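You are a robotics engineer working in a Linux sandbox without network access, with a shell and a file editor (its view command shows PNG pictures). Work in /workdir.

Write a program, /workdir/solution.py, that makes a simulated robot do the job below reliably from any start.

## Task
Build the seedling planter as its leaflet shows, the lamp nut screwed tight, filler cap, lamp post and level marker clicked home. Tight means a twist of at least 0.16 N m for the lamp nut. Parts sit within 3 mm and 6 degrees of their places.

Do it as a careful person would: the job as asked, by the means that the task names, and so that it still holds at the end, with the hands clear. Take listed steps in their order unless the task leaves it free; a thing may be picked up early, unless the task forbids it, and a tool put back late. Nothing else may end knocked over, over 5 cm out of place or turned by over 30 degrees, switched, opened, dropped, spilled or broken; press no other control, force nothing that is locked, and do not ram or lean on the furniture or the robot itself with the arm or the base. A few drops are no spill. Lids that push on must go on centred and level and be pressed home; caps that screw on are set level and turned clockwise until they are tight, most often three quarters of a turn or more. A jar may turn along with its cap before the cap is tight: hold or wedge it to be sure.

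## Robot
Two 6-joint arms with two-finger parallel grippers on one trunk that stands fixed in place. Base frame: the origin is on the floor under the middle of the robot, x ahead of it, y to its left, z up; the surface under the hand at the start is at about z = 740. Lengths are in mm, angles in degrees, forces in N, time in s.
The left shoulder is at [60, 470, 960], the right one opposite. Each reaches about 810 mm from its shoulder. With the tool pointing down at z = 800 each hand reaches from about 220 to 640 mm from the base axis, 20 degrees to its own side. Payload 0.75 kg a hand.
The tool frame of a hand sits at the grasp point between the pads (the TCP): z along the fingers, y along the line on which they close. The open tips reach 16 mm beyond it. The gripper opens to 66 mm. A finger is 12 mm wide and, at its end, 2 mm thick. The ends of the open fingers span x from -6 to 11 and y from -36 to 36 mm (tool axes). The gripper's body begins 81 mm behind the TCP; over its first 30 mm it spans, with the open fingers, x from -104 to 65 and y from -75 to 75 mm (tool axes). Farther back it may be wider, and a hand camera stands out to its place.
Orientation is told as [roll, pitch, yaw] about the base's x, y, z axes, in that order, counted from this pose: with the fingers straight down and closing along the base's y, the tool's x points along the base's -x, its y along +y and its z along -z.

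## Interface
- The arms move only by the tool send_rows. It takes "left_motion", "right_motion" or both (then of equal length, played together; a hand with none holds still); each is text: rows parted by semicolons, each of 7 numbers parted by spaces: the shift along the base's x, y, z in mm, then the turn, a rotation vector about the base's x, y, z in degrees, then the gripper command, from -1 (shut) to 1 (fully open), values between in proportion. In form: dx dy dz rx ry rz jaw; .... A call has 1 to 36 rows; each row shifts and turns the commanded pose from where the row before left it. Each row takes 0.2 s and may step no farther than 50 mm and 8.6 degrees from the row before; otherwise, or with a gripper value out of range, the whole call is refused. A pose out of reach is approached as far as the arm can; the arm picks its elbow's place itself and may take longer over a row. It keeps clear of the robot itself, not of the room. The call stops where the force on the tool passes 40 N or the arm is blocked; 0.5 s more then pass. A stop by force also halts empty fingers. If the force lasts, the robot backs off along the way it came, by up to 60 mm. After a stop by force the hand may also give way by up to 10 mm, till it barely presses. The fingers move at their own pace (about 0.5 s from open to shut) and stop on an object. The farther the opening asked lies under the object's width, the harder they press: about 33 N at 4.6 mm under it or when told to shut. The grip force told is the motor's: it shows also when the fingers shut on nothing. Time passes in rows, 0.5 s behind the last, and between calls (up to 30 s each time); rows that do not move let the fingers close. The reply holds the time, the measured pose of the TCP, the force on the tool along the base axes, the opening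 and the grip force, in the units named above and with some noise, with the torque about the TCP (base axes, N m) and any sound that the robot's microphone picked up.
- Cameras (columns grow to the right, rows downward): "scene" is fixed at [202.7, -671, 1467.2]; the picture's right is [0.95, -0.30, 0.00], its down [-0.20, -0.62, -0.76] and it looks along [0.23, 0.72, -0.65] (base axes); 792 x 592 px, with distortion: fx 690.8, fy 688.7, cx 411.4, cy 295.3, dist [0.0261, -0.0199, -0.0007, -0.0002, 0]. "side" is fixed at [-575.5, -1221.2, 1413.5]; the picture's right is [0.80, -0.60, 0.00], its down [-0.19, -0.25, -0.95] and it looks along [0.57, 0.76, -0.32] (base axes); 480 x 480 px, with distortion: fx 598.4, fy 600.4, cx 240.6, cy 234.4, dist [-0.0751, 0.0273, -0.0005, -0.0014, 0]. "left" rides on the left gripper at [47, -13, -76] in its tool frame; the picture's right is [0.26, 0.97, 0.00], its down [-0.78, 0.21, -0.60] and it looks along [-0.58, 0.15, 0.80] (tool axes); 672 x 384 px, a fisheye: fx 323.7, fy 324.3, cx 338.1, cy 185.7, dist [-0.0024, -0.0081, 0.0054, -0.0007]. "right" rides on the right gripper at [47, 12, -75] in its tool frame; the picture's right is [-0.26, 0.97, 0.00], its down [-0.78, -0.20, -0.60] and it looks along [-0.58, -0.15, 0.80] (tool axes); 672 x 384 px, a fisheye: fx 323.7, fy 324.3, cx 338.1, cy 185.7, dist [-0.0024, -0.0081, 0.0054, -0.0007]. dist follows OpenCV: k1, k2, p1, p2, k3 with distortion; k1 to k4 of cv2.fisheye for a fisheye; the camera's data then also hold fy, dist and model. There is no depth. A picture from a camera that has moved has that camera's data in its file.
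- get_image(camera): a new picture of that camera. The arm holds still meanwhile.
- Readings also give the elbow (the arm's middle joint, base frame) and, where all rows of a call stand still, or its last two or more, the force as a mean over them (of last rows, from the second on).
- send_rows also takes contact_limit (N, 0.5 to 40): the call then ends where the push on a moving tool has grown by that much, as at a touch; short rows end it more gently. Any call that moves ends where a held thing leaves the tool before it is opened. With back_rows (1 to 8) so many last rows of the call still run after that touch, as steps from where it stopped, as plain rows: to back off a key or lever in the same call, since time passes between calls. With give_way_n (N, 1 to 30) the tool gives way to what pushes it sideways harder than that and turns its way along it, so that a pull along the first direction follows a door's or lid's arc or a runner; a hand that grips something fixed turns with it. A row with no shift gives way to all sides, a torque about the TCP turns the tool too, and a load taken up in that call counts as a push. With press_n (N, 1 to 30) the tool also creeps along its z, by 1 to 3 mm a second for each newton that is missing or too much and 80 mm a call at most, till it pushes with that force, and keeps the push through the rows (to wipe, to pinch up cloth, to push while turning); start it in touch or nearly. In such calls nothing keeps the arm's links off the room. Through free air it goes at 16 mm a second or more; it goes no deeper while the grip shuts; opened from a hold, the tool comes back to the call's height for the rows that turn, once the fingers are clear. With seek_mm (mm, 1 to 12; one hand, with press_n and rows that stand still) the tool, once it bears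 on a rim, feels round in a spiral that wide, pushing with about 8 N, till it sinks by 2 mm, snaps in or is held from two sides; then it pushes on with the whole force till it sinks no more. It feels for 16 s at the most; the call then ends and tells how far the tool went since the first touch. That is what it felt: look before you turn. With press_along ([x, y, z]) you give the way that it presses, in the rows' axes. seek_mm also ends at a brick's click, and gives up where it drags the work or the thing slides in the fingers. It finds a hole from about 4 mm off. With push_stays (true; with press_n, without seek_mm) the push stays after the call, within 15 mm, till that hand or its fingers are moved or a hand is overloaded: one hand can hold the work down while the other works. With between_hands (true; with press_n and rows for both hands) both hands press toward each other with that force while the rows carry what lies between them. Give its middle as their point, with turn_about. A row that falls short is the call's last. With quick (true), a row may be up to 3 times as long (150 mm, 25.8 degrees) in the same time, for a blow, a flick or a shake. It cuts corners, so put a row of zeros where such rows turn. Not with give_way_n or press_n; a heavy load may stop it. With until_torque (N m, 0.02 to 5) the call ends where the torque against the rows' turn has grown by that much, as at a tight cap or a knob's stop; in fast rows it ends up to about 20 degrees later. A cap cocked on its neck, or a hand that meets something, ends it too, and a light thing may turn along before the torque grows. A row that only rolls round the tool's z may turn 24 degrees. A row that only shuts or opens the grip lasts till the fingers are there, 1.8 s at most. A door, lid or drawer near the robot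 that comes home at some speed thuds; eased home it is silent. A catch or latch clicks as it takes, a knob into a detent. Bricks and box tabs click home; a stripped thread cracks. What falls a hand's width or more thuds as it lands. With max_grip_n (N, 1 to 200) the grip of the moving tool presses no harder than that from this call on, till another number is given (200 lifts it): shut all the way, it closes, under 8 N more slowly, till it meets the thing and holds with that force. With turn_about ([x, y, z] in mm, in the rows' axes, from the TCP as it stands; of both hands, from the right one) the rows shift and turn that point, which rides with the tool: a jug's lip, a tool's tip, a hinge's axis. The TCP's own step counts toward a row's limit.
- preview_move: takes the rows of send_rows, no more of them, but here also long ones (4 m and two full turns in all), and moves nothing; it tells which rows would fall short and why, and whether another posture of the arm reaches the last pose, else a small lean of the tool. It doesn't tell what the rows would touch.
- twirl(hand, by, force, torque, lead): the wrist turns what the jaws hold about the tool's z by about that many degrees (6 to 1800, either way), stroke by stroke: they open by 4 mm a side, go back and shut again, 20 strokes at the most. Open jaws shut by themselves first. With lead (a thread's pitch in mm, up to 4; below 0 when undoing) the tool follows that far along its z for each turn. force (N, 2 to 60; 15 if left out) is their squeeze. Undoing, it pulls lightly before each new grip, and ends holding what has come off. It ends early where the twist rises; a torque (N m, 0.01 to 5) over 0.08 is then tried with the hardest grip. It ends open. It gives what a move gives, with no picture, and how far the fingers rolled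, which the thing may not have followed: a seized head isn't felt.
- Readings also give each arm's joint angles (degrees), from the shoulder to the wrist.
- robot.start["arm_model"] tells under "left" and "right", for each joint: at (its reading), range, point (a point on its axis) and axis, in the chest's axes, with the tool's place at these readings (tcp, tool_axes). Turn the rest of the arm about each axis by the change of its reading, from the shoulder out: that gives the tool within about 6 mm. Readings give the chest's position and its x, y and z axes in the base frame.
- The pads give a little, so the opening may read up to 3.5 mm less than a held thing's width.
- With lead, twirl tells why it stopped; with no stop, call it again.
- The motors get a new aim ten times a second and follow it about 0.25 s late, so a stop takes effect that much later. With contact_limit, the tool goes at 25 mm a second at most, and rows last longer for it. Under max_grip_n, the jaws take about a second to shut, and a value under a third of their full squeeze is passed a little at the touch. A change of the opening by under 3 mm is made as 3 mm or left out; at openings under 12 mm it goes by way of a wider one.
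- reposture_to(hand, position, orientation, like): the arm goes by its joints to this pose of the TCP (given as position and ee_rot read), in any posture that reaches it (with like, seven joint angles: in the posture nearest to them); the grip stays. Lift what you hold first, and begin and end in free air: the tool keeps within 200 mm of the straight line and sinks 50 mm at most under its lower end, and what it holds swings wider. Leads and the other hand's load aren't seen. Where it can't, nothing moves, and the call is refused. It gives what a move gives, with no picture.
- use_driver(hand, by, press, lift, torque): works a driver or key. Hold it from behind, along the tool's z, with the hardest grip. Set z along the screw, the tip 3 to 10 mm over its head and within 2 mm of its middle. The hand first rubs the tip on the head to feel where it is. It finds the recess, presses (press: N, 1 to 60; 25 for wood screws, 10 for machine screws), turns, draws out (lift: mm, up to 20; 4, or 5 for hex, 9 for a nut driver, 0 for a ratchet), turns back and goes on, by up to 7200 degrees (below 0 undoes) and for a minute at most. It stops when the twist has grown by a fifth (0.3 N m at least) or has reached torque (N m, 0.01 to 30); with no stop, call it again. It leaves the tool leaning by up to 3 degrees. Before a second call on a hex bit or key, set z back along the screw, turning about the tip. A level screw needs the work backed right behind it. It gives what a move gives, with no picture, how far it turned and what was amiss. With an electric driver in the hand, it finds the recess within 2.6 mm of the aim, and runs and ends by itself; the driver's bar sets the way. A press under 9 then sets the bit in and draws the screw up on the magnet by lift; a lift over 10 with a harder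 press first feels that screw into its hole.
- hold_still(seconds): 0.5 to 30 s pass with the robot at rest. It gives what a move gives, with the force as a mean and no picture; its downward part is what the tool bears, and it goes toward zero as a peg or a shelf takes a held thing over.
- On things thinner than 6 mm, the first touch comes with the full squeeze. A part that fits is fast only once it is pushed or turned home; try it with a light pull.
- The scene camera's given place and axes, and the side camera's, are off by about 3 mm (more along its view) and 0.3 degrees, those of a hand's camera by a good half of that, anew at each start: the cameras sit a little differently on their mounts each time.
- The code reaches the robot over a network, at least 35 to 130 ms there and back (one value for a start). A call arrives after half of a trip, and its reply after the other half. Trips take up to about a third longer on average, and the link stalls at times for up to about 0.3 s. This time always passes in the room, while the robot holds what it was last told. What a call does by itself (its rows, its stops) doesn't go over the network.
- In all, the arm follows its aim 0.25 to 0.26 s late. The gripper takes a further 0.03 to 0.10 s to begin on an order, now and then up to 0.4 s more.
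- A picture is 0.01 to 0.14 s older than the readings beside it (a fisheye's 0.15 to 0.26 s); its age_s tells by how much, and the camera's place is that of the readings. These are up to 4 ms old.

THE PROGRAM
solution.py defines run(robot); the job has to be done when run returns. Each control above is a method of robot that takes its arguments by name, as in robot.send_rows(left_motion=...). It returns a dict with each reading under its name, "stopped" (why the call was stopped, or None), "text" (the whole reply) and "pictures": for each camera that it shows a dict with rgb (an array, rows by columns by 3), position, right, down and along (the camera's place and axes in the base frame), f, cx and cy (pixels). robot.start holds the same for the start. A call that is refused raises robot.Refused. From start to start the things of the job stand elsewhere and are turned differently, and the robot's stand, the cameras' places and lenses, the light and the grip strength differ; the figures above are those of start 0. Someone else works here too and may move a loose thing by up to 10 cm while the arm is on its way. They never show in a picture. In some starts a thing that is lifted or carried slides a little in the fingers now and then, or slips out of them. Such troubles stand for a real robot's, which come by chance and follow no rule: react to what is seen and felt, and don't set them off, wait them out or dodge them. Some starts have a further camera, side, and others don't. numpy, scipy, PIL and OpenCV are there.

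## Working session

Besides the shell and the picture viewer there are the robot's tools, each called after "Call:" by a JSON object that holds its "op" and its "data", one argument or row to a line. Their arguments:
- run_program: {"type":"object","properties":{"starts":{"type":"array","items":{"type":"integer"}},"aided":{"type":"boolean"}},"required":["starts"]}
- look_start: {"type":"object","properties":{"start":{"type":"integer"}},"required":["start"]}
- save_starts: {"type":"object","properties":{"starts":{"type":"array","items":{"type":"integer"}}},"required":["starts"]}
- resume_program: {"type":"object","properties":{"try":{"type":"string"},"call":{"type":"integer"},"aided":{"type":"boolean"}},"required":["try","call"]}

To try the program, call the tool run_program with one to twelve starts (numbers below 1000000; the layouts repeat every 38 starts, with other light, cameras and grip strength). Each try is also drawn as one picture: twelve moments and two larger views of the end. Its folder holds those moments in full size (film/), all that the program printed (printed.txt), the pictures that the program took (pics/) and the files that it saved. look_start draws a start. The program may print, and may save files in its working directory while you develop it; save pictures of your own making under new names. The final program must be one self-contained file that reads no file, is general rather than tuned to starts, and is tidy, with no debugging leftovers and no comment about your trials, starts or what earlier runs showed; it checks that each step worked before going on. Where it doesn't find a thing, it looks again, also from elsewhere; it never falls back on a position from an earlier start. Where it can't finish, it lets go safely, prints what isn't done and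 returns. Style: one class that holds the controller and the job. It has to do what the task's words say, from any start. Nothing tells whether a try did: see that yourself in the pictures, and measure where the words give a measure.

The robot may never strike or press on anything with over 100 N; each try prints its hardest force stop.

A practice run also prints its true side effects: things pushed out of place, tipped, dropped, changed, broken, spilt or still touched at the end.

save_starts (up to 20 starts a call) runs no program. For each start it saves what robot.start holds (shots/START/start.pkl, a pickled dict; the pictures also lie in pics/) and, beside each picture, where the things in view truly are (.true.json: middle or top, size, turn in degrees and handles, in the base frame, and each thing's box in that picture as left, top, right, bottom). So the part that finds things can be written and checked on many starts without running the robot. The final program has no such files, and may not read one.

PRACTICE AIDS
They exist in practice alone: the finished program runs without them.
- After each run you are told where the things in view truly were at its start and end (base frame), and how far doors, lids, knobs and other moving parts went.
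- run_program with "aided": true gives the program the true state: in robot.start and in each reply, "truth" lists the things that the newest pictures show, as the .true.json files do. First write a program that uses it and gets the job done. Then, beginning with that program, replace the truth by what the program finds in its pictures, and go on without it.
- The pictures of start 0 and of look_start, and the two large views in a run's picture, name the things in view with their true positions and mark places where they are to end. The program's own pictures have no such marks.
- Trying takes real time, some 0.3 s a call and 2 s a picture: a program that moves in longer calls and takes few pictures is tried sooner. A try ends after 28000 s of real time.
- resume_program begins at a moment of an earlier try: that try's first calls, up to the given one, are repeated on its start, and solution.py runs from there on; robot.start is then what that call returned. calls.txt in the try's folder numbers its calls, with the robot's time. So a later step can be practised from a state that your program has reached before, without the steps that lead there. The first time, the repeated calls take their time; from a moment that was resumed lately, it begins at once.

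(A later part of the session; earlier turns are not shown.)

```bash
cd /workdir && cat src/1_geo.py src/2_eye.py
```

```text
"""Builds the seedling planter with two soft arms and their hand cameras.

Models of the parts are fitted to the edges in the hand cameras' pictures. One Kalman filter holds the
parts' poses and the errors of the arms' readings. The arms are driven in joint space, ahead of their
friction. Lengths are in mm; angles are in radians, but yaw and tilt are in degrees.
"""
import itertools
import math
from types import SimpleNamespace as Bag

import cv2
import numpy as np
from scipy.linalg import block_diag
from scipy.spatial.transform import Rotation

TABLE = 740.0
DEGREE = math.pi / 180
UP = np.array([0.0, 0.0, 1.0])
QUADRANTS = np.array([(-1, -1), (-1, 1), (1, -1), (1, 1)])


# ---------------------------------------------------------------- poses

def skew(v):
    return np.array([[0, -v[2], v[1]], [v[2], 0, -v[0]], [-v[1], v[0], 0]])


def turn(v):
    """Rotation matrix of a rotation vector."""
    return cv2.Rodrigues(np.array(v, float))[0]


def frame(p=(0, 0, 0), R=None):
    T = np.eye(4)
    T[:3, 3] = p
    if R is not None:
        T[:3, :3] = R
    return T


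def upright(x, y, z=TABLE, yaw=0.0):
    return frame((x, y, z), turn((0, 0, yaw * DEGREE)))


def nudge(v):
    """The pose of a shift and a rotation vector."""
    return frame(v[:3], turn(v[3:]))


def inverse(T):
    return frame(-T[:3, :3].T @ T[:3, 3], T[:3, :3].T)


def difference(A, B):
    """The nudge that leads from pose A to pose B, in A's axes."""
    T = inverse(A) @ B
    return np.r_[T[:3, 3], Rotation.from_matrix(T[:3, :3]).as_rotvec()]


def adjoint(T):
    """Carries a small nudge from T's frame to its parent's."""
    A = np.zeros((6, 6))
    A[:3, :3] = A[3:, 3:] = T[:3, :3]
    A[:3, 3:] = skew(T[:3, 3]) @ T[:3, :3]
    return A


def apply(T, P):
    return np.asarray(P, float) @ T[:3, :3].T + T[:3, 3]


def norm(v):
    return np.linalg.norm(v, axis=-1)


def unit(v):
    return v / (norm(v)[..., None] + 1e-12)


def yaw_of(T):
    return math.atan2(T[1, 0], T[0, 0]) / DEGREE


def lean_of(T):
    """The angle between a pose's z and its parent's, in degrees."""
    return math.acos(np.clip(T[2, 2], -1, 1)) / DEGREE


def wrap(angle, period=360.0):
    return (angle + period / 2) % period - period / 2


def pointing(yaw, tilt):
    """The tool's orientation, its fingers swung from straight down toward yaw by tilt."""
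    return frame(R=turn((0, 0, yaw * DEGREE)) @ turn((0, (180 - tilt) * DEGREE, 0)))


# ---------------------------------------------------------------- shapes

# Per colour: log brightness, log red/blue and log greenness, each against the table top; then their spreads.
COLOURS = ['table', 'white', 'black', 'brown', 'blue', 'red', 'green', 'clear', 'wood', 'steel']
TINTS = np.array([(-0.1, 0, 0), (0.25, 0.24, -0.015), (-1.15, 0.08, -0.01), (-0.8, 0.6, -0.01), (-0.4, -0.85, 0.07),
                  (-0.4, 1.25, -0.45), (-0.3, -0.03, 0.19), (-0.05, 0.11, 0.012), (-0.2, 0.9, 0.05),
                  (-0.15, 0.08, -0.01)])
SPREADS = np.array([(0.3, 0.032, 0.018), (0.3, 0.05, 0.022), (0.35, 0.09, 0.05), (0.35, 0.15, 0.045), (0.35, 0.3, 0.08),
                    (0.4, 0.35, 0.2), (0.4, 0.08, 0.07), (0.25, 0.035, 0.02), (0.35, 0.2, 0.06), (0.3, 0.04, 0.02)])
STEEL = COLOURS.index('steel')
TO_TINT = np.array([(1 / 3, 1 / 3, 1 / 3), (1, 0, -1), (-0.5, 1, -0.5)], np.float32)


def lathe(colour, profile, at=(0, 0), core=(0, 0)):
    """A body, or with colour None a hollow: a rising profile of (radius, height, bevel) swept round a rectangle."""
    profile = np.array([(*row, 0)[:3] for row in profile], float)
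    at, core = np.array(at, float), np.array(core, float)
    half = core + profile[:, 0].max()
    return Bag(colour=colour, profile=profile, at=at, core=core,
               lo=np.r_[at - half, profile[0, 1]], hi=np.r_[at + half, profile[-1, 1]])


def rod(colour, radius, z, at=(0, 0), bevel=0.0):
    return lathe(colour, [(radius, z[0]), (radius, z[1], bevel)], at)


def block(colour, half, z, at=(0, 0), bevel=0.0):
    corner = max(bevel, 0.2)
    return lathe(colour, [(corner, z[0], bevel), (corner, z[1], bevel)], at, np.subtract(half, corner))


def filled(parts, P):
    """For each point the number (from 1) of the part that it lies in, else 0."""
    out = np.zeros(P.shape[:-1], int)
    x, y, z = P[..., 0], P[..., 1], P[..., 2]
    for i, part in enumerate(parts):
        lo, hi = part.lo, part.hi
        hit = (z > lo[2]) & (z < hi[2]) & (x > lo[0]) & (x < hi[0]) & (y > lo[1]) & (y < hi[1])
        off = np.maximum(abs(np.c_[x[hit], y[hit]] - part.at) - part.core, 0)
        hit[hit] = np.hypot(*off.T) < np.interp(z[hit], part.profile[:, 1], part.profile[:, 0])
        out[hit] = i + 1 if part.colour else 0
    return out


def distance(parts, P):
    """About how far each point lies outside the parts; hollows are open upward."""
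    out = np.full(len(P), np.inf)
    for part in parts:
        off = abs(P[:, :2] - part.at) - part.core
        side = np.hypot(*np.maximum(off, 0).T) + np.minimum(off.max(1), 0) - part.profile[:, 0].max()
        below = part.lo[2] - P[:, 2]
        if part.colour:
            end = np.maximum(below, P[:, 2] - part.hi[2])
            out = np.minimum(out, np.hypot(np.maximum(side, 0), np.maximum(end, 0)) + np.clip(side, end, None).clip(None, 0))
        else:
            out = np.maximum(out, -np.maximum(side, below))
    return out


def ring(part, radius):
    """Points round a part at that radius from its core, and their outward directions."""
    t = np.linspace(0, 2 * np.pi, int(np.clip(radius * 4.5, 20, 44)) * (radius > 2.5), endpoint=False) + 0.05
    out = [np.c_[np.cos(t), np.sin(t)]]
    points = [np.sign(out[0]) * part.core]
    for a, b in ((0, 1), (1, 0)):
        n = int(min(part.core[b] / 1.2, 12 + part.core[b] / 5))
        along = np.outer((np.arange(n) * 2 + 1 - n) / max(n, 1), np.eye(2)[b] * part.core)
        for side in (-1, 1):
            out.append(np.tile(np.eye(2)[a] * side, (n, 1)))
            points.append(out[-1] * part.core + along)
    out = np.vstack(out)
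    return part.at + np.vstack(points) + radius * out, out


def shape(*parts, bulk=()):
    """A thing's model: its parts, those of their edges that lie on its surface, and their flanks; bulk is only kept clear of."""
    edges, flanks = [], []
    for i, part in enumerate(parts):
        rz = part.profile[:, :2]
        steps = np.diff(np.vstack([[-1, rz[0, 1]], rz, [-1, rz[-1, 1]]]), axis=0)
        faces = unit(np.c_[steps[:, 1], -steps[:, 0]])
        for k, (radius, z, bevel) in enumerate(part.profile):
            P, out = ring(part, radius)
            one = np.ones((len(P), 1))
            if faces[k] @ faces[k + 1] < 0.9:
                edges.append(np.c_[P, z * one, out * faces[k, 0], one * faces[k, 1],
                                   out * faces[k + 1, 0], one * faces[k + 1, 1], bevel * one])
            if k and part.colour and steps[k, 1] > 4:
                free = rz[k - 1, 1] + part.profile[k - 1, 2], z - bevel
                n = int(min((free[1] - free[0]) / 2.2, 30)) + 1
                for height in np.linspace(*free, 2 * n + 1)[1::2]:
                    for corner in np.unique(QUADRANTS * np.sign(part.core), axis=0):
                        flanks.append([*(part.at + corner * part.core), np.interp(height, rz[:, 1], rz[:, 0]), height,
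                                       *faces[k], *corner, i])
    E = np.vstack(edges)
    around = QUADRANTS[:, :1] * E[:, None, 3:6] + QUADRANTS[:, 1:] * E[:, None, 6:9]
    inside = filled(parts, E[:, None, :3] + 0.3 * around)
    colours = np.array([0] + [COLOURS.index(p.colour or 'table') for p in parts])
    count = (inside > 0).sum(1)
    seam = (count == 3) & np.array([len(set(c)) > 2 for c in colours[inside]])
    keep = (count == 1) | seam
    E, inside, seam = E[keep], inside[keep], seam[keep]
    signs = np.where(seam[:, None], QUADRANTS[inside.argmin(1)], -QUADRANTS[inside.argmax(1)])
    lo, hi = np.min([p.lo for p in parts], 0), np.max([p.hi for p in parts], 0)
    return Bag(parts=parts, solids=(*parts, *bulk), colours=colours, lo=lo, hi=hi, middle=(lo + hi) / 2, size=norm(hi - lo) / 2,
               P=E[:, :3], n1=E[:, 3:6] * signs[:, :1], n2=E[:, 6:9] * signs[:, 1:], bevel=E[:, 9] * ~seam, seam=seam,
               part=inside.max(1), flanks=np.tile(flanks, (2, 1)))


def obstacle(model, pose):
    return model, inverse(pose), apply(pose, model.middle)


def contour(model, eye):
    """The model's edges as seen from eye (in its own frame), hidden ones included."""
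    view = unit(eye - model.P)
    a, b = (model.n1 * view).sum(1), (model.n2 * view).sum(1)
    outline = (a * b < 0) & ~model.seam
    across = unit(np.cross(np.cross(model.n1, model.n2), view))
    middle = unit(model.n1 + model.n2)
    across *= np.where((across * middle).sum(1) < 0, -1, 1)[:, None]
    bulge = np.where(outline[:, None], across, middle)
    P = model.P + model.bevel[:, None] * (bulge - model.n1 - model.n2)
    x, y, r, z, nr, nz, cx, cy, part = model.flanks.T
    cos = (r + nz / nr * (z - eye[2])) / (np.hypot(eye[0] - x, eye[1] - y) + 1e-6)
    t = np.arctan2(eye[1] - y, eye[0] - x) + np.arccos(np.clip(cos, -1, 1)) * np.repeat([-1, 1], len(x) // 2)
    c, s = np.cos(t), np.sin(t)
    normal = np.c_[nr * c, nr * s, nz]
    crease = (np.minimum(a, b) > 0.06) & (model.bevel < 1.6)
    return Bag(P=np.vstack([P, np.c_[x + r * c, y + r * s, z]]), across=np.vstack([across, normal]),
               lift=np.vstack([0.6 * bulge + 0.5 * model.bevel[:, None] * middle, 0.6 * normal]),
               outline=np.r_[outline, np.ones(len(x), bool)], part=np.r_[model.part, part.astype(int) + 1],
               seen=np.r_[outline | crease, (abs(cos) < 0.97) & (c * cx >= 0) & (s * cy >= 0)])


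def pierced(model, A, B):
    """For the lines from the points A to B: the first part of the model that each meets (from 1), else 0."""
    d = B - A + 1e-9
    t0, t1 = (model.lo - A) / d, (model.hi - A) / d
    near = np.clip(np.minimum(t0, t1).max(1), 0, 1)
    far = np.clip(np.maximum(t0, t1).min(1), 0, 1)
    hit = np.flatnonzero(far > near)
    out = np.zeros(len(A), int)
    if len(hit):
        n = int(np.clip(model.size, 20, 56))
        t = near[hit, None] + (far - near)[hit, None] * ((np.arange(n) + 0.5) / n) ** 1.3
        inside = filled(model.parts, A[hit, None] + t[..., None] * d[hit, None])
        out[hit] = inside[np.arange(len(hit)), (inside > 0).argmax(1)]
    return out


# ---------------------------------------------------------------- pictures

MOUNT = frame((47.23, -12.4, -75.65), Rotation.from_matrix(
    [[0.256, -0.7758, -0.5767], [0.9667, 0.2054, 0.1527], [0, -0.5966, 0.8025]]).as_matrix())
MOUNTS = {'left': MOUNT, 'right': np.diag([1, -1, 1, 1.0]) @ MOUNT @ np.diag([-1, 1, 1, 1.0])}
# A finger in the tool's frame, y counted outward from its pad: two convex hulls, and three sharp edges.
FINGER_HULLS = [np.array([(-1.2, 0, 16), (9, 0, 16.3), (-1.2, 2.4, 16), (8.5, 2.4, 16), (-28, 7.5, -60), (22, 6, -47),
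                          (21.5, 26, -45), (-28, 26, -60), (22, 6, -66), (22, 26, -66)]),
                np.array([(x, y, z) for y in (4.5, 25.5)
                          for x, z in ((22, -43), (29, -46), (32, -51), (31, -57), (24, -61), (22, -72), (0, -66))])]
FINGER_EDGES = [((-2.39, 0.32, 12.6), (-20.83, 5.38, -39), 30), ((9.28, 3.83, 12.5), (16.47, 18.31, -22.5), 24),
                ((7.8, 0.13, 16.23), (1.2, 0, 15.97), 8)]


def project(pic, P):
    """Pixels of points given in the fisheye camera's frame."""
    k = pic.dist
    r = np.hypot(P[..., 0], P[..., 1]) + 1e-9
    t = np.minimum(np.arctan2(r, P[..., 2]), 1.6)
    t2 = t * t
    bent = t * (1 + t2 * (k[0] + t2 * (k[1] + t2 * (k[2] + t2 * k[3]))))
    return P[..., :2] * (bent / r)[..., None] * pic.focal + pic.centre


def rays(pic, uv):
    """Unit rays of pixels, in the camera's frame."""
    m = (uv - pic.centre) / pic.focal
    for _ in range(3):
        t = norm(m)[:, None] + 1e-9
        P = np.c_[m * np.sin(t) / t, np.cos(t)]
        m = m + (uv - project(pic, P)) / pic.focal
    return P


def pixels(pic, uv):
    """Rows and columns of the nearest pixels."""
    height, width = pic.free.shape
    return (uv[..., 1] + 0.5).astype(int).clip(0, height - 1), (uv[..., 0] + 0.5).astype(int).clip(0, width - 1)


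def picture(data, mount, gap):
    """A hand camera's reply, with the pixels that neither the fingers nor the lens's rim hide."""
    rgb = np.asarray(data['rgb']) + np.float32(3)
    pic = Bag(rgb=rgb, focal=np.array([data['f'], data['fy']]), centre=np.array([data['cx'], data['cy']]),
              dist=np.array(data['dist']))
    rows, columns = np.indices(rgb.shape[:2])
    mask = (np.hypot(columns - pic.centre[0], rows - pic.centre[1]) > 345).astype(np.uint8)
    mask[[0, -1]] = mask[:, [0, -1]] = 1
    t = np.linspace(0, 1, 7)[:, None, None, None]
    for side in (1, -1):
        for hull in FINGER_HULLS:
            P = apply(inverse(mount), (hull + [0, gap / 2, 0]) * [1, side, 1])
            lines = project(pic, P[:, None] + t * (P - P[:, None])).round().astype(np.int32)
            for a, b, c in itertools.combinations(range(len(P)), 3):
                cv2.fillPoly(mask, [np.vstack([lines[:, a, b], lines[:, b, c], lines[:, c, a]])], 1)
    pic.free = cv2.dilate(mask, np.ones((7, 7), np.uint8)) == 0
    return pic


def table_colour(pic, about, reach):
    """Log brightness, redness and greenness of the lit table top, sought within reach of about; None if little is seen."""
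    tint = np.log(cv2.GaussianBlur(pic.rgb, (0, 0), 1.5)[pic.free][::3]) @ TO_TINT.T
    tint = tint[(abs(tint[:, 1] - about[1]) < reach) & (abs(tint[:, 2] - about[2]) < 0.06) & (tint[:, 0] > 3.9)]
    if len(tint) < 2500:
        return None
    counts, bins = np.histogram(tint[:, 1], 45, (-0.55, -0.1))
    tint = tint[abs(tint[:, 1] - bins[np.convolve(counts, np.ones(5), 'same').argmax()] - 0.005) < 0.04]
    return np.median(tint[tint[:, 0] >= np.median(tint[:, 0])], 0) if len(tint) else None


def develop(pic, table):
    """Adds the picture's colours, balanced on the table top, and each pixel's chance of being each colour."""
    rgb = pic.rgb / np.float32(np.exp(np.linalg.solve(TO_TINT, table)))
    pic.linear = cv2.GaussianBlur(rgb, (0, 0), 0.7) @ TO_TINT.T
    tint = cv2.split(np.log(cv2.GaussianBlur(rgb, (0, 0), 1.1)) @ TO_TINT.T)
    odds = np.zeros((len(COLOURS), *pic.free.shape), np.float32)
    for i in range(STEEL):
        miss = sum(((layer - float(m)) / float(s)) ** 2 for layer, m, s in zip(tint, TINTS[i], SPREADS[i]))
        odds[i] = 1 / float(SPREADS[i].prod()) / np.square(np.square(1 + miss / 10) * (1 + miss / 10))
    pic.chance = odds / (odds.sum(0) + 0.5)
    pic.chance[STEEL] = pic.chance[COLOURS.index('white')] + pic.chance[COLOURS.index('clear')]


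def visible_edges(pic, model, pose, others=()):
    """The seen edges of a model at pose (camera's frame) and the colours on both sides; others are (model, pose)."""
    eye = inverse(pose)[:3, 3]
    c = contour(model, eye)
    uv = project(pic, apply(pose, c.P))
    start = c.P + c.lift
    bare = np.flatnonzero(c.seen)
    bare = bare[pierced(model, start[bare], eye) == 0]
    i = bare[pic.free[pixels(pic, uv[bare])]]
    end = start + 300 * unit(c.P - eye)
    behind = np.zeros(len(start), int)
    for other, place in others:
        there = inverse(place) @ pose
        i = i[pierced(other, apply(there, start[i]), apply(there, eye)) == 0]
        hit = other.colours[pierced(other, apply(there, start[i]), apply(there, end[i]))]
        behind[i] = np.where(hit > 0, hit, behind[i])
    hit = model.colours[pierced(model, start[i], end[i])]
    inner, outer = model.colours[c.part[i]], np.where(hit > 0, hit, behind[i])
    return placed(pic, pose, Bag(P=c.P[i], across=c.across[i], inner=inner, outer=outer, outline=c.outline[i],
                                 border=c.outline[i] & (inner != outer), share=len(i) / max(len(bare), 1)))


def placed(pic, pose, edges):
    """Gives edges their pixels and normals at pose, and how far each moves along its normal with a nudge of the pose."""
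    P, across = apply(pose, edges.P), edges.across @ pose[:3, :3].T
    edges.uv = project(pic, P)
    slope = (project(pic, P[:, None] + 0.01 * np.eye(3)) - edges.uv[:, None]) / 0.01
    along = np.einsum('nij,ni->nj', slope, np.cross(across, P))
    normal = unit(np.c_[-along[:, 1], along[:, 0]])
    edges.normal = normal * np.sign(np.einsum('nij,ni,nj->n', slope, across, normal))[:, None]
    moves = np.einsum('nij,nj->ni', slope, edges.normal) @ pose[:3, :3]
    edges.moves = np.c_[moves, np.cross(edges.P, moves)]
    return edges


def find_edges(pic, edges, reach):
    """How far along its normal each edge truly lies (pixels), and how clear it is (0 to 1)."""
    steps = np.arange(-reach - 1.5, reach + 1.6, 0.5)
    side = np.c_[-edges.normal[:, 1], edges.normal[:, 0]][:, None]
    spots = edges.uv[:, None] + steps[:, None] * edges.normal[:, None]
    line = sum(cv2.remap(pic.linear, (spots + k * side).astype(np.float32), None, cv2.INTER_LINEAR,
                         borderMode=cv2.BORDER_REPLICATE) for k in (-1.2, 0, 1.2)) / 3
    drop = line[:, :-4] - line[:, 4:]
    light = np.exp(TINTS[:, :1])
    colours = np.c_[light, light * TINTS[:, 1:]]
    key = unit((colours[edges.inner] - colours[edges.outer]) * [0.12, 0.6, 1]) * [0.3, 0.8, 1]
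    plain = ~edges.border | (edges.inner == STEEL)
    # Among other parts the shade washes colours out, so there the step in brightness counts by itself too.
    shaded = 0.2 * drop[..., 0] * np.sign(key[:, :1]) * (edges.outer[:, None] > 0)
    strength = np.where(plain[:, None], 0.25 * abs(drop[..., 0]), np.maximum((drop * key[:, None]).sum(2), shaded))
    a, b, c = strength[:, :-2], strength[:, 1:-1], strength[:, 2:]
    score = ((b >= a) & (b > c)) * np.clip(b, 0, 0.06) * np.exp(-0.5 * (steps[3:-3] / (0.6 * reach)) ** 2)
    rows, best = np.arange(len(score)), score.argmax(1)
    a, b, c = a[rows, best], b[rows, best], c[rows, best]
    offset = steps[3:-3][best] + 0.25 * np.clip((a - c) / (a - 2 * b + c - 1e-9), -1, 1)
    return offset, (score[rows, best] > 0) * np.clip((b - 0.008) / 0.04, 0, 1) * np.where(plain, 0.5, 1)


def contrast(pic, edges, chosen, shifts, depth):
    """For each shift (pixels): how well the chosen edges part their own colour from the rest, from -1 to 1."""
    i = np.flatnonzero(chosen & (edges.inner != STEEL))
    i = i[::len(i) // 90 + 1]
    inside, outside = (pixels(pic, edges.uv[i] + shifts[:, None] + k * depth * edges.normal[i]) for k in (-1, 1))
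    step = pic.chance[(edges.inner[i], *inside)] - pic.chance[(edges.inner[i], *outside)]
    return (step * pic.free[inside] * pic.free[outside]).sum(1) / max(len(i), 1)


def fit(pic, model, pose, spread, others=()):
    """Fits a model to the picture from pose (camera's frame), whose nudge has the covariance spread.

    Gives the pose found, what the picture alone tells about a nudge of it, and how well it fits; None if out of view.
    """
    edges = visible_edges(pic, model, pose, others)
    if edges.border.sum() < 10:
        return None
    doubt = 3 * np.sqrt(((edges.moves @ spread) * edges.moves).sum(1).max())
    move = np.zeros(6)
    if doubt > 4:
        steps = np.linspace(-1, 1, 2 * int(min(doubt, 18)) + 1) * min(doubt, 70)
        shifts = np.stack(np.meshgrid(steps, steps), -1).reshape(-1, 2)
        score = contrast(pic, edges, edges.border, shifts, 1 + steps[1] - steps[0]) - 0.15 * (norm(shifts) / doubt) ** 2
        weighted = edges.moves.T * 5 / len(edges.P)
        move = spread @ np.linalg.solve(np.eye(6) + weighted @ edges.moves @ spread,
                                        weighted @ edges.normal @ shifts[score.argmax()])
    first = min(doubt, 4 + 40 * model.size / norm(apply(pose, model.middle)), 14)
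    for k, reach in enumerate([r for r in (14, 10, 7, 5) if r <= first] + [4, 3, 2, 2]):
        found = pose @ nudge(move)
        if doubt > 4 and (k == 0 or reach == 3):
            edges = visible_edges(pic, model, found, others)
            if edges.border.sum() < 10:
                return None
        offset, clear = find_edges(pic, placed(pic, found, edges), reach)
        weight = clear / (1 + (3 * offset / reach) ** 2) ** 2 / max(0.5, reach / 3) ** 2
        # The last column lets the whole outline swell, as blur and errors of the model make it seem to.
        swell = edges.outline * (0.25 + 0.1 * norm(edges.moves[:, :3]))
        moves = np.c_[edges.moves, swell]
        sums = (moves.T * weight) @ np.c_[moves, offset]
        sums = sums[:6] - np.outer(sums[:6, 6], sums[6]) / (sums[6, 6] + 1)
        weights, pull = sums[:, :6], sums[:, 7]
        move = spread @ np.linalg.solve(np.eye(6) + weights @ spread, pull + weights @ move)
    close = (abs(offset) < 0.8 + 0.25 * norm(edges.moves[:, :3])) & (clear > 0.1)
    # Borders in the shade of other parts may not show, so those against the table can vouch for the fit alone.
    score, support, parting = max((close[chosen].mean() + max(parting, 0) / 2, close[chosen].mean(), parting)
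                                  for chosen in (edges.border, edges.border & (edges.outer == 0))
                                  if chosen.sum() >= min(20, edges.border.sum())
                                  for parting in contrast(pic, edges, chosen, np.zeros((1, 2)), 2.5))
    return Bag(pose=found, weights=weights, pull=pull, edges=edges, count=edges.border.sum(), share=edges.share,
               support=support, contrast=parting, score=score, hits=(close & (abs(offset) < 1)).sum())


def fit_mount(pic, mount, gap):
    """The camera's true pose on the tool, from the open fingers' edges in its picture."""
    P = np.vstack([np.linspace(a, b, n) for a, b, n in FINGER_EDGES])
    along = np.vstack([np.tile(np.subtract(b, a), (n, 1)) for a, b, n in FINGER_EDGES])
    P, along, out = (np.vstack([v, v * [1, -1, 1]]) for v in (P + [0, gap / 2, 0], along, P - [4, 2, 0]))
    across = np.cross(along, P - mount[:3, 3])
    black = np.full(len(P), COLOURS.index('black'))
    edges = Bag(P=P, across=unit(across * (across * out).sum(1)[:, None]), inner=black, outer=0 * black, border=black > 0)
    prior = np.diag(np.array([1.5, 1.5, 1.8, 0.002, 0.002, 0.002]) ** -2.0)
    move = np.zeros(6)
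    for reach in (16, 14, 10, 6, 4, 3, 2, 2):
        found = mount @ nudge(move)
        offset, clear = find_edges(pic, placed(pic, inverse(found), edges), reach)
        moves = -edges.moves @ adjoint(found)
        weighted = moves.T * clear / (1 + (2 * offset / reach) ** 2) ** 2 / max(0.7, reach / 4) ** 2
        move = move + np.linalg.solve(weighted @ moves + prior, weighted @ offset - prior @ move)
    return mount @ nudge(move)


def silhouette(pic, model, pose):
    """About the pixels that a model covers at pose (camera's frame), with a margin."""
    covered, uv = np.zeros(pic.free.shape, np.uint8), project(pic, apply(pose, model.P)).astype(np.int32)
    for part in np.unique(model.part):
        cv2.fillConvexPoly(covered, cv2.convexHull(uv[model.part == part]), 1)
    return cv2.dilate(covered, np.ones((5, 5), np.uint8)) > 0


def grain(pic):
    """The direction of the edge at each pixel, as a doubled angle, so that it is the same in any light."""
    level = np.log(cv2.GaussianBlur(pic.rgb, (0, 0), 1.2) + np.float32(8))
    slope = cv2.Sobel(level, -1, 1, 0) + 1j * cv2.Sobel(level, -1, 0, 1)
    doubled = (slope * slope).sum(2) / ((abs(slope) ** 2).sum(2) + 0.15)
    return np.dstack([doubled.real, doubled.imag]).astype(np.float32)


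def unmoved(before, now):
    """Whether a patch of an earlier picture's grain fits the present grain best where it was."""
    fits = cv2.matchTemplate(np.pad(now, ((12, 12), (12, 12), (0, 0))), before, cv2.TM_CCORR)
    return fits[11:14, 11:14].max() >= max(fits.max(), 0.35 * (before ** 2).sum())


def patches(pic, camera, chance, height, cell, swell):
    """The likely pixels, cast onto a level plane: the middles of the cells of each connected patch."""
    rows, columns = np.nonzero(cv2.blur(chance, (3, 3))[::2, ::2] > 0.55)
    sight = rays(pic, 2.0 * np.c_[columns, rows]) @ camera[:3, :3].T
    sight = sight[sight[:, 2] < -0.3]
    spots = camera[:2, 3] + sight[:, :2] * ((height - camera[2, 3]) / sight[:, 2:])
    grid = np.zeros((np.ptp(WORK_AREA, axis=0) // cell + 1).astype(int), np.uint8)
    grid[tuple(((spots[within(spots, WORK_AREA)] - WORK_AREA[0]) // cell).astype(int).T)] = 1
    count, labels = cv2.connectedComponents(cv2.dilate(grid, np.ones((2 * swell + 1,) * 2, np.uint8)))
    return [(np.argwhere(labels == k) + 0.5) * cell + WORK_AREA[0] for k in range(1, count)
            if 0.15 < grid[labels == k].sum() / 100]


def guesses(pic, camera, model, rests, unknown):
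    """Poses on the table, the likeliest first, at which the model's outline would bound its colours among unknown."""
    body = model.parts[0]
    seed, size = (body.lo + body.hi) / 2, norm(body.hi - body.lo) / 2
    cell = np.clip(min(size / 10, (body.hi - body.lo)[0] / 4), 2, 9)
    own = pic.chance[np.unique(model.colours)[1:]].sum(0)
    found = []
    for spots in patches(pic, camera, pic.chance[model.colours[1]] * unknown, apply(rests[0], seed)[2], cell, 2):
        spots = spots[::len(spots) // 900 + 1]
        for rest in rests:
            shifts = np.c_[spots - apply(rest, seed)[:2], np.zeros(len(spots))]
            eye = apply(inverse(rest), camera[:3, 3] - np.median(shifts, 0))
            c = contour(model, eye)
            i = np.flatnonzero(c.outline & c.seen & ((model.colours[c.part] != STEEL) | (c.part == 1)))
            i = i[::len(i) // 90 + 1]
            start, sight = c.P[i] + c.lift[i], 300 * unit(c.P[i] - eye)
            i = i[pierced(model, start, start - sight) + pierced(model, start, start + sight) == 0]
            inside, outside = (pixels(pic, project(pic, apply(inverse(camera), shifts[:, None] + apply(rest, P))))
                               for P in (c.P[i] - cell * c.across[i], c.P[i] + cell * c.across[i]))
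            step = np.where(pic.free[inside] & pic.free[outside], own[inside] * unknown[inside] - own[outside], 0.15)
            score = step.sum(1) / max(len(i), 1)
            found += [(score[k], frame(shifts[k]) @ rest) for k in np.argsort(-score)[:40] if score[k] > 0.3]
    poses = []
    for _, pose in sorted(found, key=lambda entry: -entry[0]):
        if all(norm(apply(pose, seed) - apply(p, seed)) > size or np.trace(p[:3, :3].T @ pose[:3, :3]) < 0.9 for p in poses):
            poses.append(pose)
    return poses[:6]


def within(P, area):
    return ((P[..., :2] > area[0]) & (P[..., :2] < area[1])).all(-1)
```

```bash
cd /workdir && cat src/3_models.py
```

```text
# ---------------------------------------------------------------- the kit

WORK_AREA = np.array([(235, -490), (860, 650)])
HOLES = [(x, -22) for x in (-105, -35, 35, 105)]
STEM, NECK, FENCE, SOCKET = (105, 30), (-105, 30), (-45, 28.2), (0, 78.2)


def on_side(foot, top):
    """The pose of a thing that lies on two points (radius, height) of its profile."""
    slope = math.atan2(top[0] - foot[0], top[1] - foot[1])
    return frame((-top[1] / 2, 0, foot[0] * math.cos(slope) - foot[1] * math.sin(slope)), turn((0, math.pi / 2 - slope, 0)))


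def kind(parts, grips, fold=24, count=1, drop=0, sure=1.0, fallen=(), squeeze=200, holder=(), bulk=()):
    """A kind of part: it looks the same fold times in a turn, and a fit that scores sure is taken to be it.

    Its grips, the best first, are (pinch point, the tool's possible yaws, width); they press with no more than squeeze.
    It is let go drop above its seat. At first it stands in its holder, if it has one; later it may rest in other ways.
    """
    parked = frame(-parts[0].lo[2] * UP) if holder else STANDING
    return Bag(model=shape(*parts, bulk=bulk), standing=shape(*holder, *parts, bulk=bulk), grips=grips, fold=fold, count=count,
               drop=drop, sure=sure, squeeze=squeeze, parked=parked, rests=[*fallen, *[parked] * len(holder)])


ANY, ALONG, ACROSS = range(0, 360, 15), (0, 180), (90, 270)
STANDING = np.eye(4)
HOLDER = block('wood', (21.7, 21.7), (0, 30))
KINDS = {
    'trough': kind([lathe('green', [(10.1, 0, 4.5), (10.7, 62, 2.4)], core=(134.1, 49.1)),
                    block('green', (17.7, 19.5), (0, 62), (0, 76.5)),
                    lathe(None, [(5.7, 6), (5.7, 62, 2.4)], core=(134.1, 49.1)), block(None, (8.3, 8.3), (20, 62), SOCKET),
                    block('black', (19.15, 15.1), (6, 12.5), FENCE), block(None, (17.95, 13.9), (6, 12.5), FENCE),
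                    rod('black', 17.6, (6, 16), STEM), rod(None, 16.5, (6, 16), STEM)],
                   [((142.3, -10, 48), ACROSS, 6), ((-112, -57.3, 48), ALONG, 6), ((0, -57.3, 48), ALONG, 6)], fold=1, sure=1.1),
    'deck': kind([block('white', (145, 59.2), (7, 10.5)), block('white', (26, 6), (8, 33.5), (0, 19.8), 1.5),
                  rod('white', 13.3, (9, 22.7), NECK), rod(None, 10.2, (7, 22.7), NECK), rod(None, 5.2, (7, 10.5), STEM),
                  *[rod(None, 17.4, (7, 10.5), at) for at in HOLES]], [((0, 19.8, 20), ALONG, 12)], fold=1, sure=1.1),
    'head': kind([block('white', (11, 40), (0, 18.3), (0, -50)), block('white', (13.9, 13.9), (0, 22.3)),
                  block(None, (8.3, 8.3), (0, 22.3)), block('white', (124.8, 23), (0, 18.3), (0, -100), 3.8)],
                 [((0, 0, 11), [270], 28), ((0, 0, 11), [90], 28)], fold=1, sure=1.1),
    'post': kind([block('steel', (7.95, 7.95), (5, 175)), block('black', (11.6, 11.6), (149.7, 155)),
                  rod('steel', 2.7, (174, 189), bevel=0.5)], [((0, 0, 166), ALONG + ACROSS, 16)], fold=4, sure=0.85,
                 fallen=[on_side((7.95, 5), (11.6, 149.7))], holder=[HOLDER]),
    'pump': kind([block('black', (17, 13), (0, 24.6), bevel=1.5), rod('blue', 6.9, (24.6, 50), bevel=1)],
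                 [((0, 0, 18), ACROSS, 34), ((0, 0, 18), ALONG, 26), ((0, 0, 37), ANY, 14)], fold=2,
                 fallen=[on_side((17, 0), (17, 25)), on_side((13, 0), (13, 25)) @ upright(0, 0, 0, 90)]),
    'pot': kind([lathe('black', [(14, 0), (17.2, 32)]), rod('black', 20.1, (32, 41), bevel=0.3),
                 lathe(None, [(12, 3), (14.7, 41)])], [((0, 0, 37), ANY, 40)], count=4, drop=4,
                fallen=[on_side((14, 0), (20.1, 32))]),
    'plug': kind([lathe('brown', [(11.5, 0), (14.6, 50)])], [((0, 0, 43), ANY, 29)], count=4, drop=5,
                 fallen=[on_side((11.5, 0), (14.6, 50))], bulk=[rod('green', 9, (50, 61))]),
    'dome': kind([lathe('clear', [(23, 0), (21.6, 41, 8.5)])], [((0, 0, z), ANY, 45) for z in (24, 29, 33)], count=4,
                 sure=0.6, squeeze=10, fallen=[on_side((23, 0), (21.9, 33))]),
    'float': kind([rod('white', 15, (0, 18.5), bevel=1), lathe('white', [(4.05, 18.5), (4.05, 83), (2.7, 85)])],
                  [((0, 0, 34), ANY, 8), ((0, 0, 60), ANY, 8)],
                  fallen=[on_side((15, 0), (15, 18)), on_side((15, 18), (4, 83))]),
    'cap': kind([rod('blue', 16.4, (0, 15.7), bevel=1)], [((0, 0, 9.5), ANY, 33)]),
    'nut': kind([lathe('black', [(14.7, 0, 2), (14.7, 16.5, 0.5)])], [((0, 0, 9.5), ANY, 29)], sure=0.85),
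    'marker': kind([lathe('red', [(8, 0), (8, 11), (5, 15)])], [((0, 0, 8), ANY, 16)], fallen=[on_side((8, 0), (8, 11))]),
}
ELBOW_ROOM = shape(rod('black', 90, (0, 50)))
LEAFLET = kind([block('white', (150, 212), (-4, 1), (150, 0))], [], fold=1, sure=0.8)
LEAFLET_SLOPE = frame(R=turn((0, -60 * DEGREE, 0)))
# Kept clear of: the robot's stand, the wall, and the part of the table to the right of the kit.
SURROUNDINGS = [obstacle(shape(block('black', half, (0, height))), upright(*at)) for at, half, height in (
    ((23, 0), (160, 700), 95), ((550, 760), (500, 100), 600), ((600, -680), (400, 200), 45))]
WORKPLACES = [upright(x, y, yaw=180) for x, y in ((392, 20), (392, 8), (384, 32), (376, 44), (370, 56))]
PINCH = np.array([4, 0, 11.0])
TILTS = (0, 10, -10, 20, -20, 30, -30, 38, -38, 45, -45, 52, -52)


def fitting(parent, seat, entry, reach=0, lean=0, slack=2, force=0, shake=0, play=5, tilts=TILTS, pinch=PINCH):
    """How a part goes in: its seat on its parent, how high above it they first meet, and the push that clicks it home.

    It enters leaning by so many degrees, with slack between its leading side and the wall there. That side is reach
    from its axis, below 0 where it goes over a peg. It is shaken down with that force, and may then still lean by play.
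    The tool holds it at its point pinch, by one of the tilts.
    """
    return Bag(parent=parent, seat=frame(seat), entry=entry, reach=reach, lean=lean * DEGREE, slack=slack * bool(lean),
               force=force, shake=shake, play=play * DEGREE, tilts=tilts, pinch=pinch)


# The leaflet's steps, in its order.
FITTINGS = {
    'pump': [fitting('trough', (*FENCE, 6), 6.5, 21, 7)],
    'float': [fitting('trough', (*STEM, 6), 10, 15, 7)],
    'deck': [fitting('trough', (0, 0, 56), 28, shake=2, play=1.4)],
    'marker': [fitting('deck', (*STEM, 26.5), 8.5, force=22)],
    'cap': [fitting('deck', (*NECK, 11), 11.7, -16, 7, force=22)],
    'pot': [fitting('deck', (*at, -21.5), 32) for at in HOLES[::-1]],
    'plug': [fitting('deck', (*at, -19.5), 39) for at in HOLES[::-1]],
    'dome': [fitting('deck', (*at, 10.5), 9, -23, 6) for at in HOLES[::-1]],
    'post': [fitting('trough', (*SOCKET, 26.5), 30.5, 11, 8, 4, force=22, tilts=(0, -38, -45, -52))],
    'head': [fitting('post', (0, 0, 155), 20, -11, 8, 3)],
    'nut': [fitting('post', (0, 0, 182.6), 7.4, tilts=(0,), pinch=np.array([1, 0, 11.0]))],
}
BENEATH = {'plug': 'pot', 'dome': 'plug'}
# Ways to move a thing on the table; the second, by the very fingertips, is for one at the end of the arm's reach.
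SHIFTS = [fitting(None, (0, 0, 0), 24, tilts=TILTS + (48, -48, 55, -55)),
          fitting(None, (0, 0, 0), 24, tilts=(48, -48, 52, -52, 55, -55, 58), pinch=PINCH + 7 * UP)]
STROKE, TIGHT = 148 * DEGREE, 0.3
EASY = 6


def towed(start, point, marks):
    """The poses that the trough slides through as a point of it is drawn from mark to mark."""
    route = [start]
    for mark in marks:
        at = apply(route[-1], point)[:2]
        arm, step = at - route[-1][:2, 3], mark - at
        T = upright(0, 0, yaw=yaw_of(route[-1]) + (arm[0] * step[1] - arm[1] * step[0]) / (125 ** 2 + arm @ arm) / DEGREE)
        route.append(frame(np.r_[mark - apply(T, point)[:2], 0]) @ T)
    return route


# ---------------------------------------------------------------- an arm

UPPER_ARM, FOREARM, WRIST = np.array([59.6, 0, 300]), 300.0, 199.8
FLANGE = np.array([[0, 0, 1], [0, 1, 0], [-1, 0, 0.0]])
LIMITS = np.array([(-160, -98, -64, -168, 8, -170), (160, 69.2, 82, 168, 120, 170)]) * DEGREE
OVERRUN = np.array([10, 2, 2, 5, 3, 4.5]) * DEGREE
COMPLIANCE = np.array([0.27, 0.43, 0.3, 2.0, 0.9, 1.0]) * DEGREE / 1000
FRICTION = np.array([0.13, 1.1, 0.5, 0.2, 0.22, 0.18]) * DEGREE
LOCAL_LAG = np.array([0.04, 0.12, 0.12, 0.08, 0.1, 0.06]) * DEGREE


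def forward(shoulder, q):
    """The tool's pose at the joint angles q, and a point on each joint's axis with its direction."""
    upper = turn((0, 0, q[0])) @ turn((0, q[1], 0))
    fore = upper @ turn((0, q[2], 0)) @ turn((q[3], 0, 0))
    hand = fore @ turn((0, q[4], 0)) @ turn((q[5], 0, 0))
    elbow = shoulder + upper @ UPPER_ARM
    wrist = elbow + FOREARM * fore[:, 0]
    return (frame(wrist + WRIST * hand[:, 0], hand @ FLANGE), np.array([shoulder, shoulder, elbow, wrist, wrist, wrist]),
            np.array([UP, upper[:, 1], upper[:, 1], fore[:, 0], fore[:, 1], hand[:, 0]]))


def backward(shoulder, tool):
    """The joint angles of a tool's pose, elbow up; a stretched arm if it is out of reach."""
    x, y, z = tool[:3, 3] - WRIST * tool[:3, 2] - shoulder
    span, upper = math.hypot(x, y, z), math.hypot(*UPPER_ARM)
    bend = math.acos(max(-1, min(1, (span ** 2 - upper ** 2 - FOREARM ** 2) / (2 * upper * FOREARM))))
    rise = math.atan2(z, math.hypot(x, y)) + math.atan2(FOREARM * math.sin(bend), upper + FOREARM * math.cos(bend))
    crank, swing = math.atan2(UPPER_ARM[2], UPPER_ARM[0]), math.atan2(y, x)
    M = turn((0, rise - bend, 0)) @ turn((0, 0, -swing)) @ tool[:3, :3] @ FLANGE.T
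    return np.array([swing, crank - rise, bend - crank, math.atan2(M[1, 0], -M[2, 0]),
                     math.acos(max(-1, min(1, M[0, 0]))), math.atan2(M[0, 1], M[0, 2])])


def torques(points, axes, at, force):
    """The joints' torques (N mm) from a force at a point of the tool."""
    return (axes * np.cross(at - points, force)).sum(1)


def weight_on_joints(shoulder, q):
    """About what the arm's own weight puts on each joint, in N m."""
    tool, points, axes = forward(shoulder, q)
    masses = [(tool[:3, 3] - 110 * tool[:3, 2], 6), (points[3], 3), (points[2], 2)]
    return sum(torques(points, axes, at, -0.008 * UP) * (np.arange(6) < joints) for at, joints in masses)


def lattice(x, y, z, radius):
    """Balls of a radius at all combinations of these coordinates."""
    return np.array([(*p, radius) for p in itertools.product(x, y, z)], float)


def hand_balls(opening):
    """Balls (x, y, z, radius) in the tool's frame that stand for the hand with its cameras."""
    finger = [lattice(np.linspace(*x, 3), y, [z], radius) for x, y, z, radius in (
        ((-1, 9), (0, 2.4), 16, 0), ((-4, 10.5), (0.8, 5.7), 8, 0.5), ((-7, 12), (1.6, 9), 0, 1),
        ((-11, 15), (2.6, 13), -10, 1), ((-15, 18), (3.5, 17), -20, 1.5), ((-21, 22), (6, 15, 23.5), -35, 2),
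        ((-26, 30), (8, 17, 25), -50, 3), ((-20, 20), (30, 40), -59, 4))]
    finger = np.vstack(finger) + [0, opening / 2, 0, 0]
    return np.vstack([finger, finger * [1, -1, 1, 1], lattice((-18, 0, 18), np.linspace(-71, 71, 11), [-89], 8),
                      lattice((28, 45, 62), (-18, 0, 18), (-75, -90), 10),
                      lattice((-35, -55, -75, -96), (-15, 15), (-108, -134), 12),
                      lattice([0], [0], (-125, -150, -175, -200), 42)])


def grasp(point, yaw, tilt, pinch=PINCH):
    """The tool's pose in a thing's frame when it pinches that point."""
    return frame(point) @ pointing(yaw, tilt) @ frame(-pinch)


def swung(base, angle):
    """A held thing's pose in the tool's frame, once it has swung between the fingertips by so many degrees."""
    return frame(PINCH, turn((0, angle * DEGREE, 0))) @ frame(-PINCH) @ base


def points_of(model, pose, radius=0):
    """Some points of a model's edges and flanks at a pose, as balls."""
    P = np.vstack([model.P, model.flanks[:, [0, 1, 3]]])
    P = apply(pose, P[::len(P) // 200 + 1])
    return np.c_[P, np.full(len(P), radius)]


def lifted(T, rise):
    return frame((0, 0, rise)) @ T


def backed(tool, way):
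    """A tool's pose drawn back; a tilted one turns a little steeper, so that the wrist stays bent at full reach."""
    return frame(apply(tool, -way * UP), turn(np.cross(UP, tool[:3, 2]) * way / 500) @ tool[:3, :3])


def lifting(thing, start):
    """The poses that a thing is lifted through. A lying post would swing in the fingers, so it is first raised on its foot."""
    poses = [start]
    if thing.name == 'post' and lean_of(start) > 45:
        foot, axis = np.r_[start[:2, 3] + 5 * start[:2, 2], TABLE], unit(np.cross(start[:3, 2], UP))
        poses = [frame(foot, turn(axis * angle * DEGREE)) @ frame(-foot) @ start for angle in range(0, 73, 18)]
    return poses[1:] + [lifted(poses[-1], 45 if start[2, 3] > TABLE + 3 else 38 if thing.name == 'post' else 22)]


def awkwardness(tool):
    """A cost for a tilted tool, and for a camera that looks at the fingertips from low down."""
    sight = tool[:3, :3] @ unit(PINCH - MOUNT[:3, 3] * [1, 0, 1])
    return ((180 - lean_of(tool)) / 35) ** 2 + (max(math.acos(-sight[2]) / DEGREE - 42, 0) / 20) ** 2


def straight(start, goal):
    way = difference(start, goal)
    return [start @ nudge(way * share) for share in np.linspace(0, 1, int(norm(way[:3]) / 12) + 2)]


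def paced(shoulder, path, fastest=42):
    """The rows along a path of joint angles: slow at both ends, and within a row's limits between."""
    tools = [forward(shoulder, q)[0] for q in path]
    steps = np.array([difference(a, b) for a, b in zip(tools, tools[1:])])
    way = np.r_[0, np.cumsum(np.maximum(norm(steps[:, :3]), 310 * norm(steps[:, 3:])) + 1e-6)]
    marks = [0]
    while marks[-1] < way[-1]:
        marks.append(marks[-1] + min(fastest, 10 + 0.8 * marks[-1], 2.5 + 0.5 * (way[-1] - marks[-1])))
    return np.array([np.interp(marks[1:], way, joint) for joint in path.T]).T


HOVER, STAGE, PICK_SPARE, PLACE_SPARE = 50, 17, 18, 9
# What the arm's error model leaves over, and the least error of a fit.
LOCAL_ERROR = np.array([0.6, 0.6, 0.6, 0.12 * DEGREE, 0.12 * DEGREE, 0.12 * DEGREE])
FIT_ERROR = np.array([0.15, 0.15, 0.2, 0.15 * DEGREE, 0.15 * DEGREE, 0.1 * DEGREE])
SURVEY = [[(450, 90), (570, 70), (540, 280), (690, 430), (430, 450)], [(450, -40), (570, -30), (540, -210), (690, -320), (420, -330)]]
SEARCH_SPOTS = np.array([(x, y) for y in (60, 260, 480, -140, -340) for x in (340, 520, 700)])
PARKING_SPOTS = np.array([(x, y) for x in range(262, 600, 20) for y in range(-420, 560, 20)])
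```

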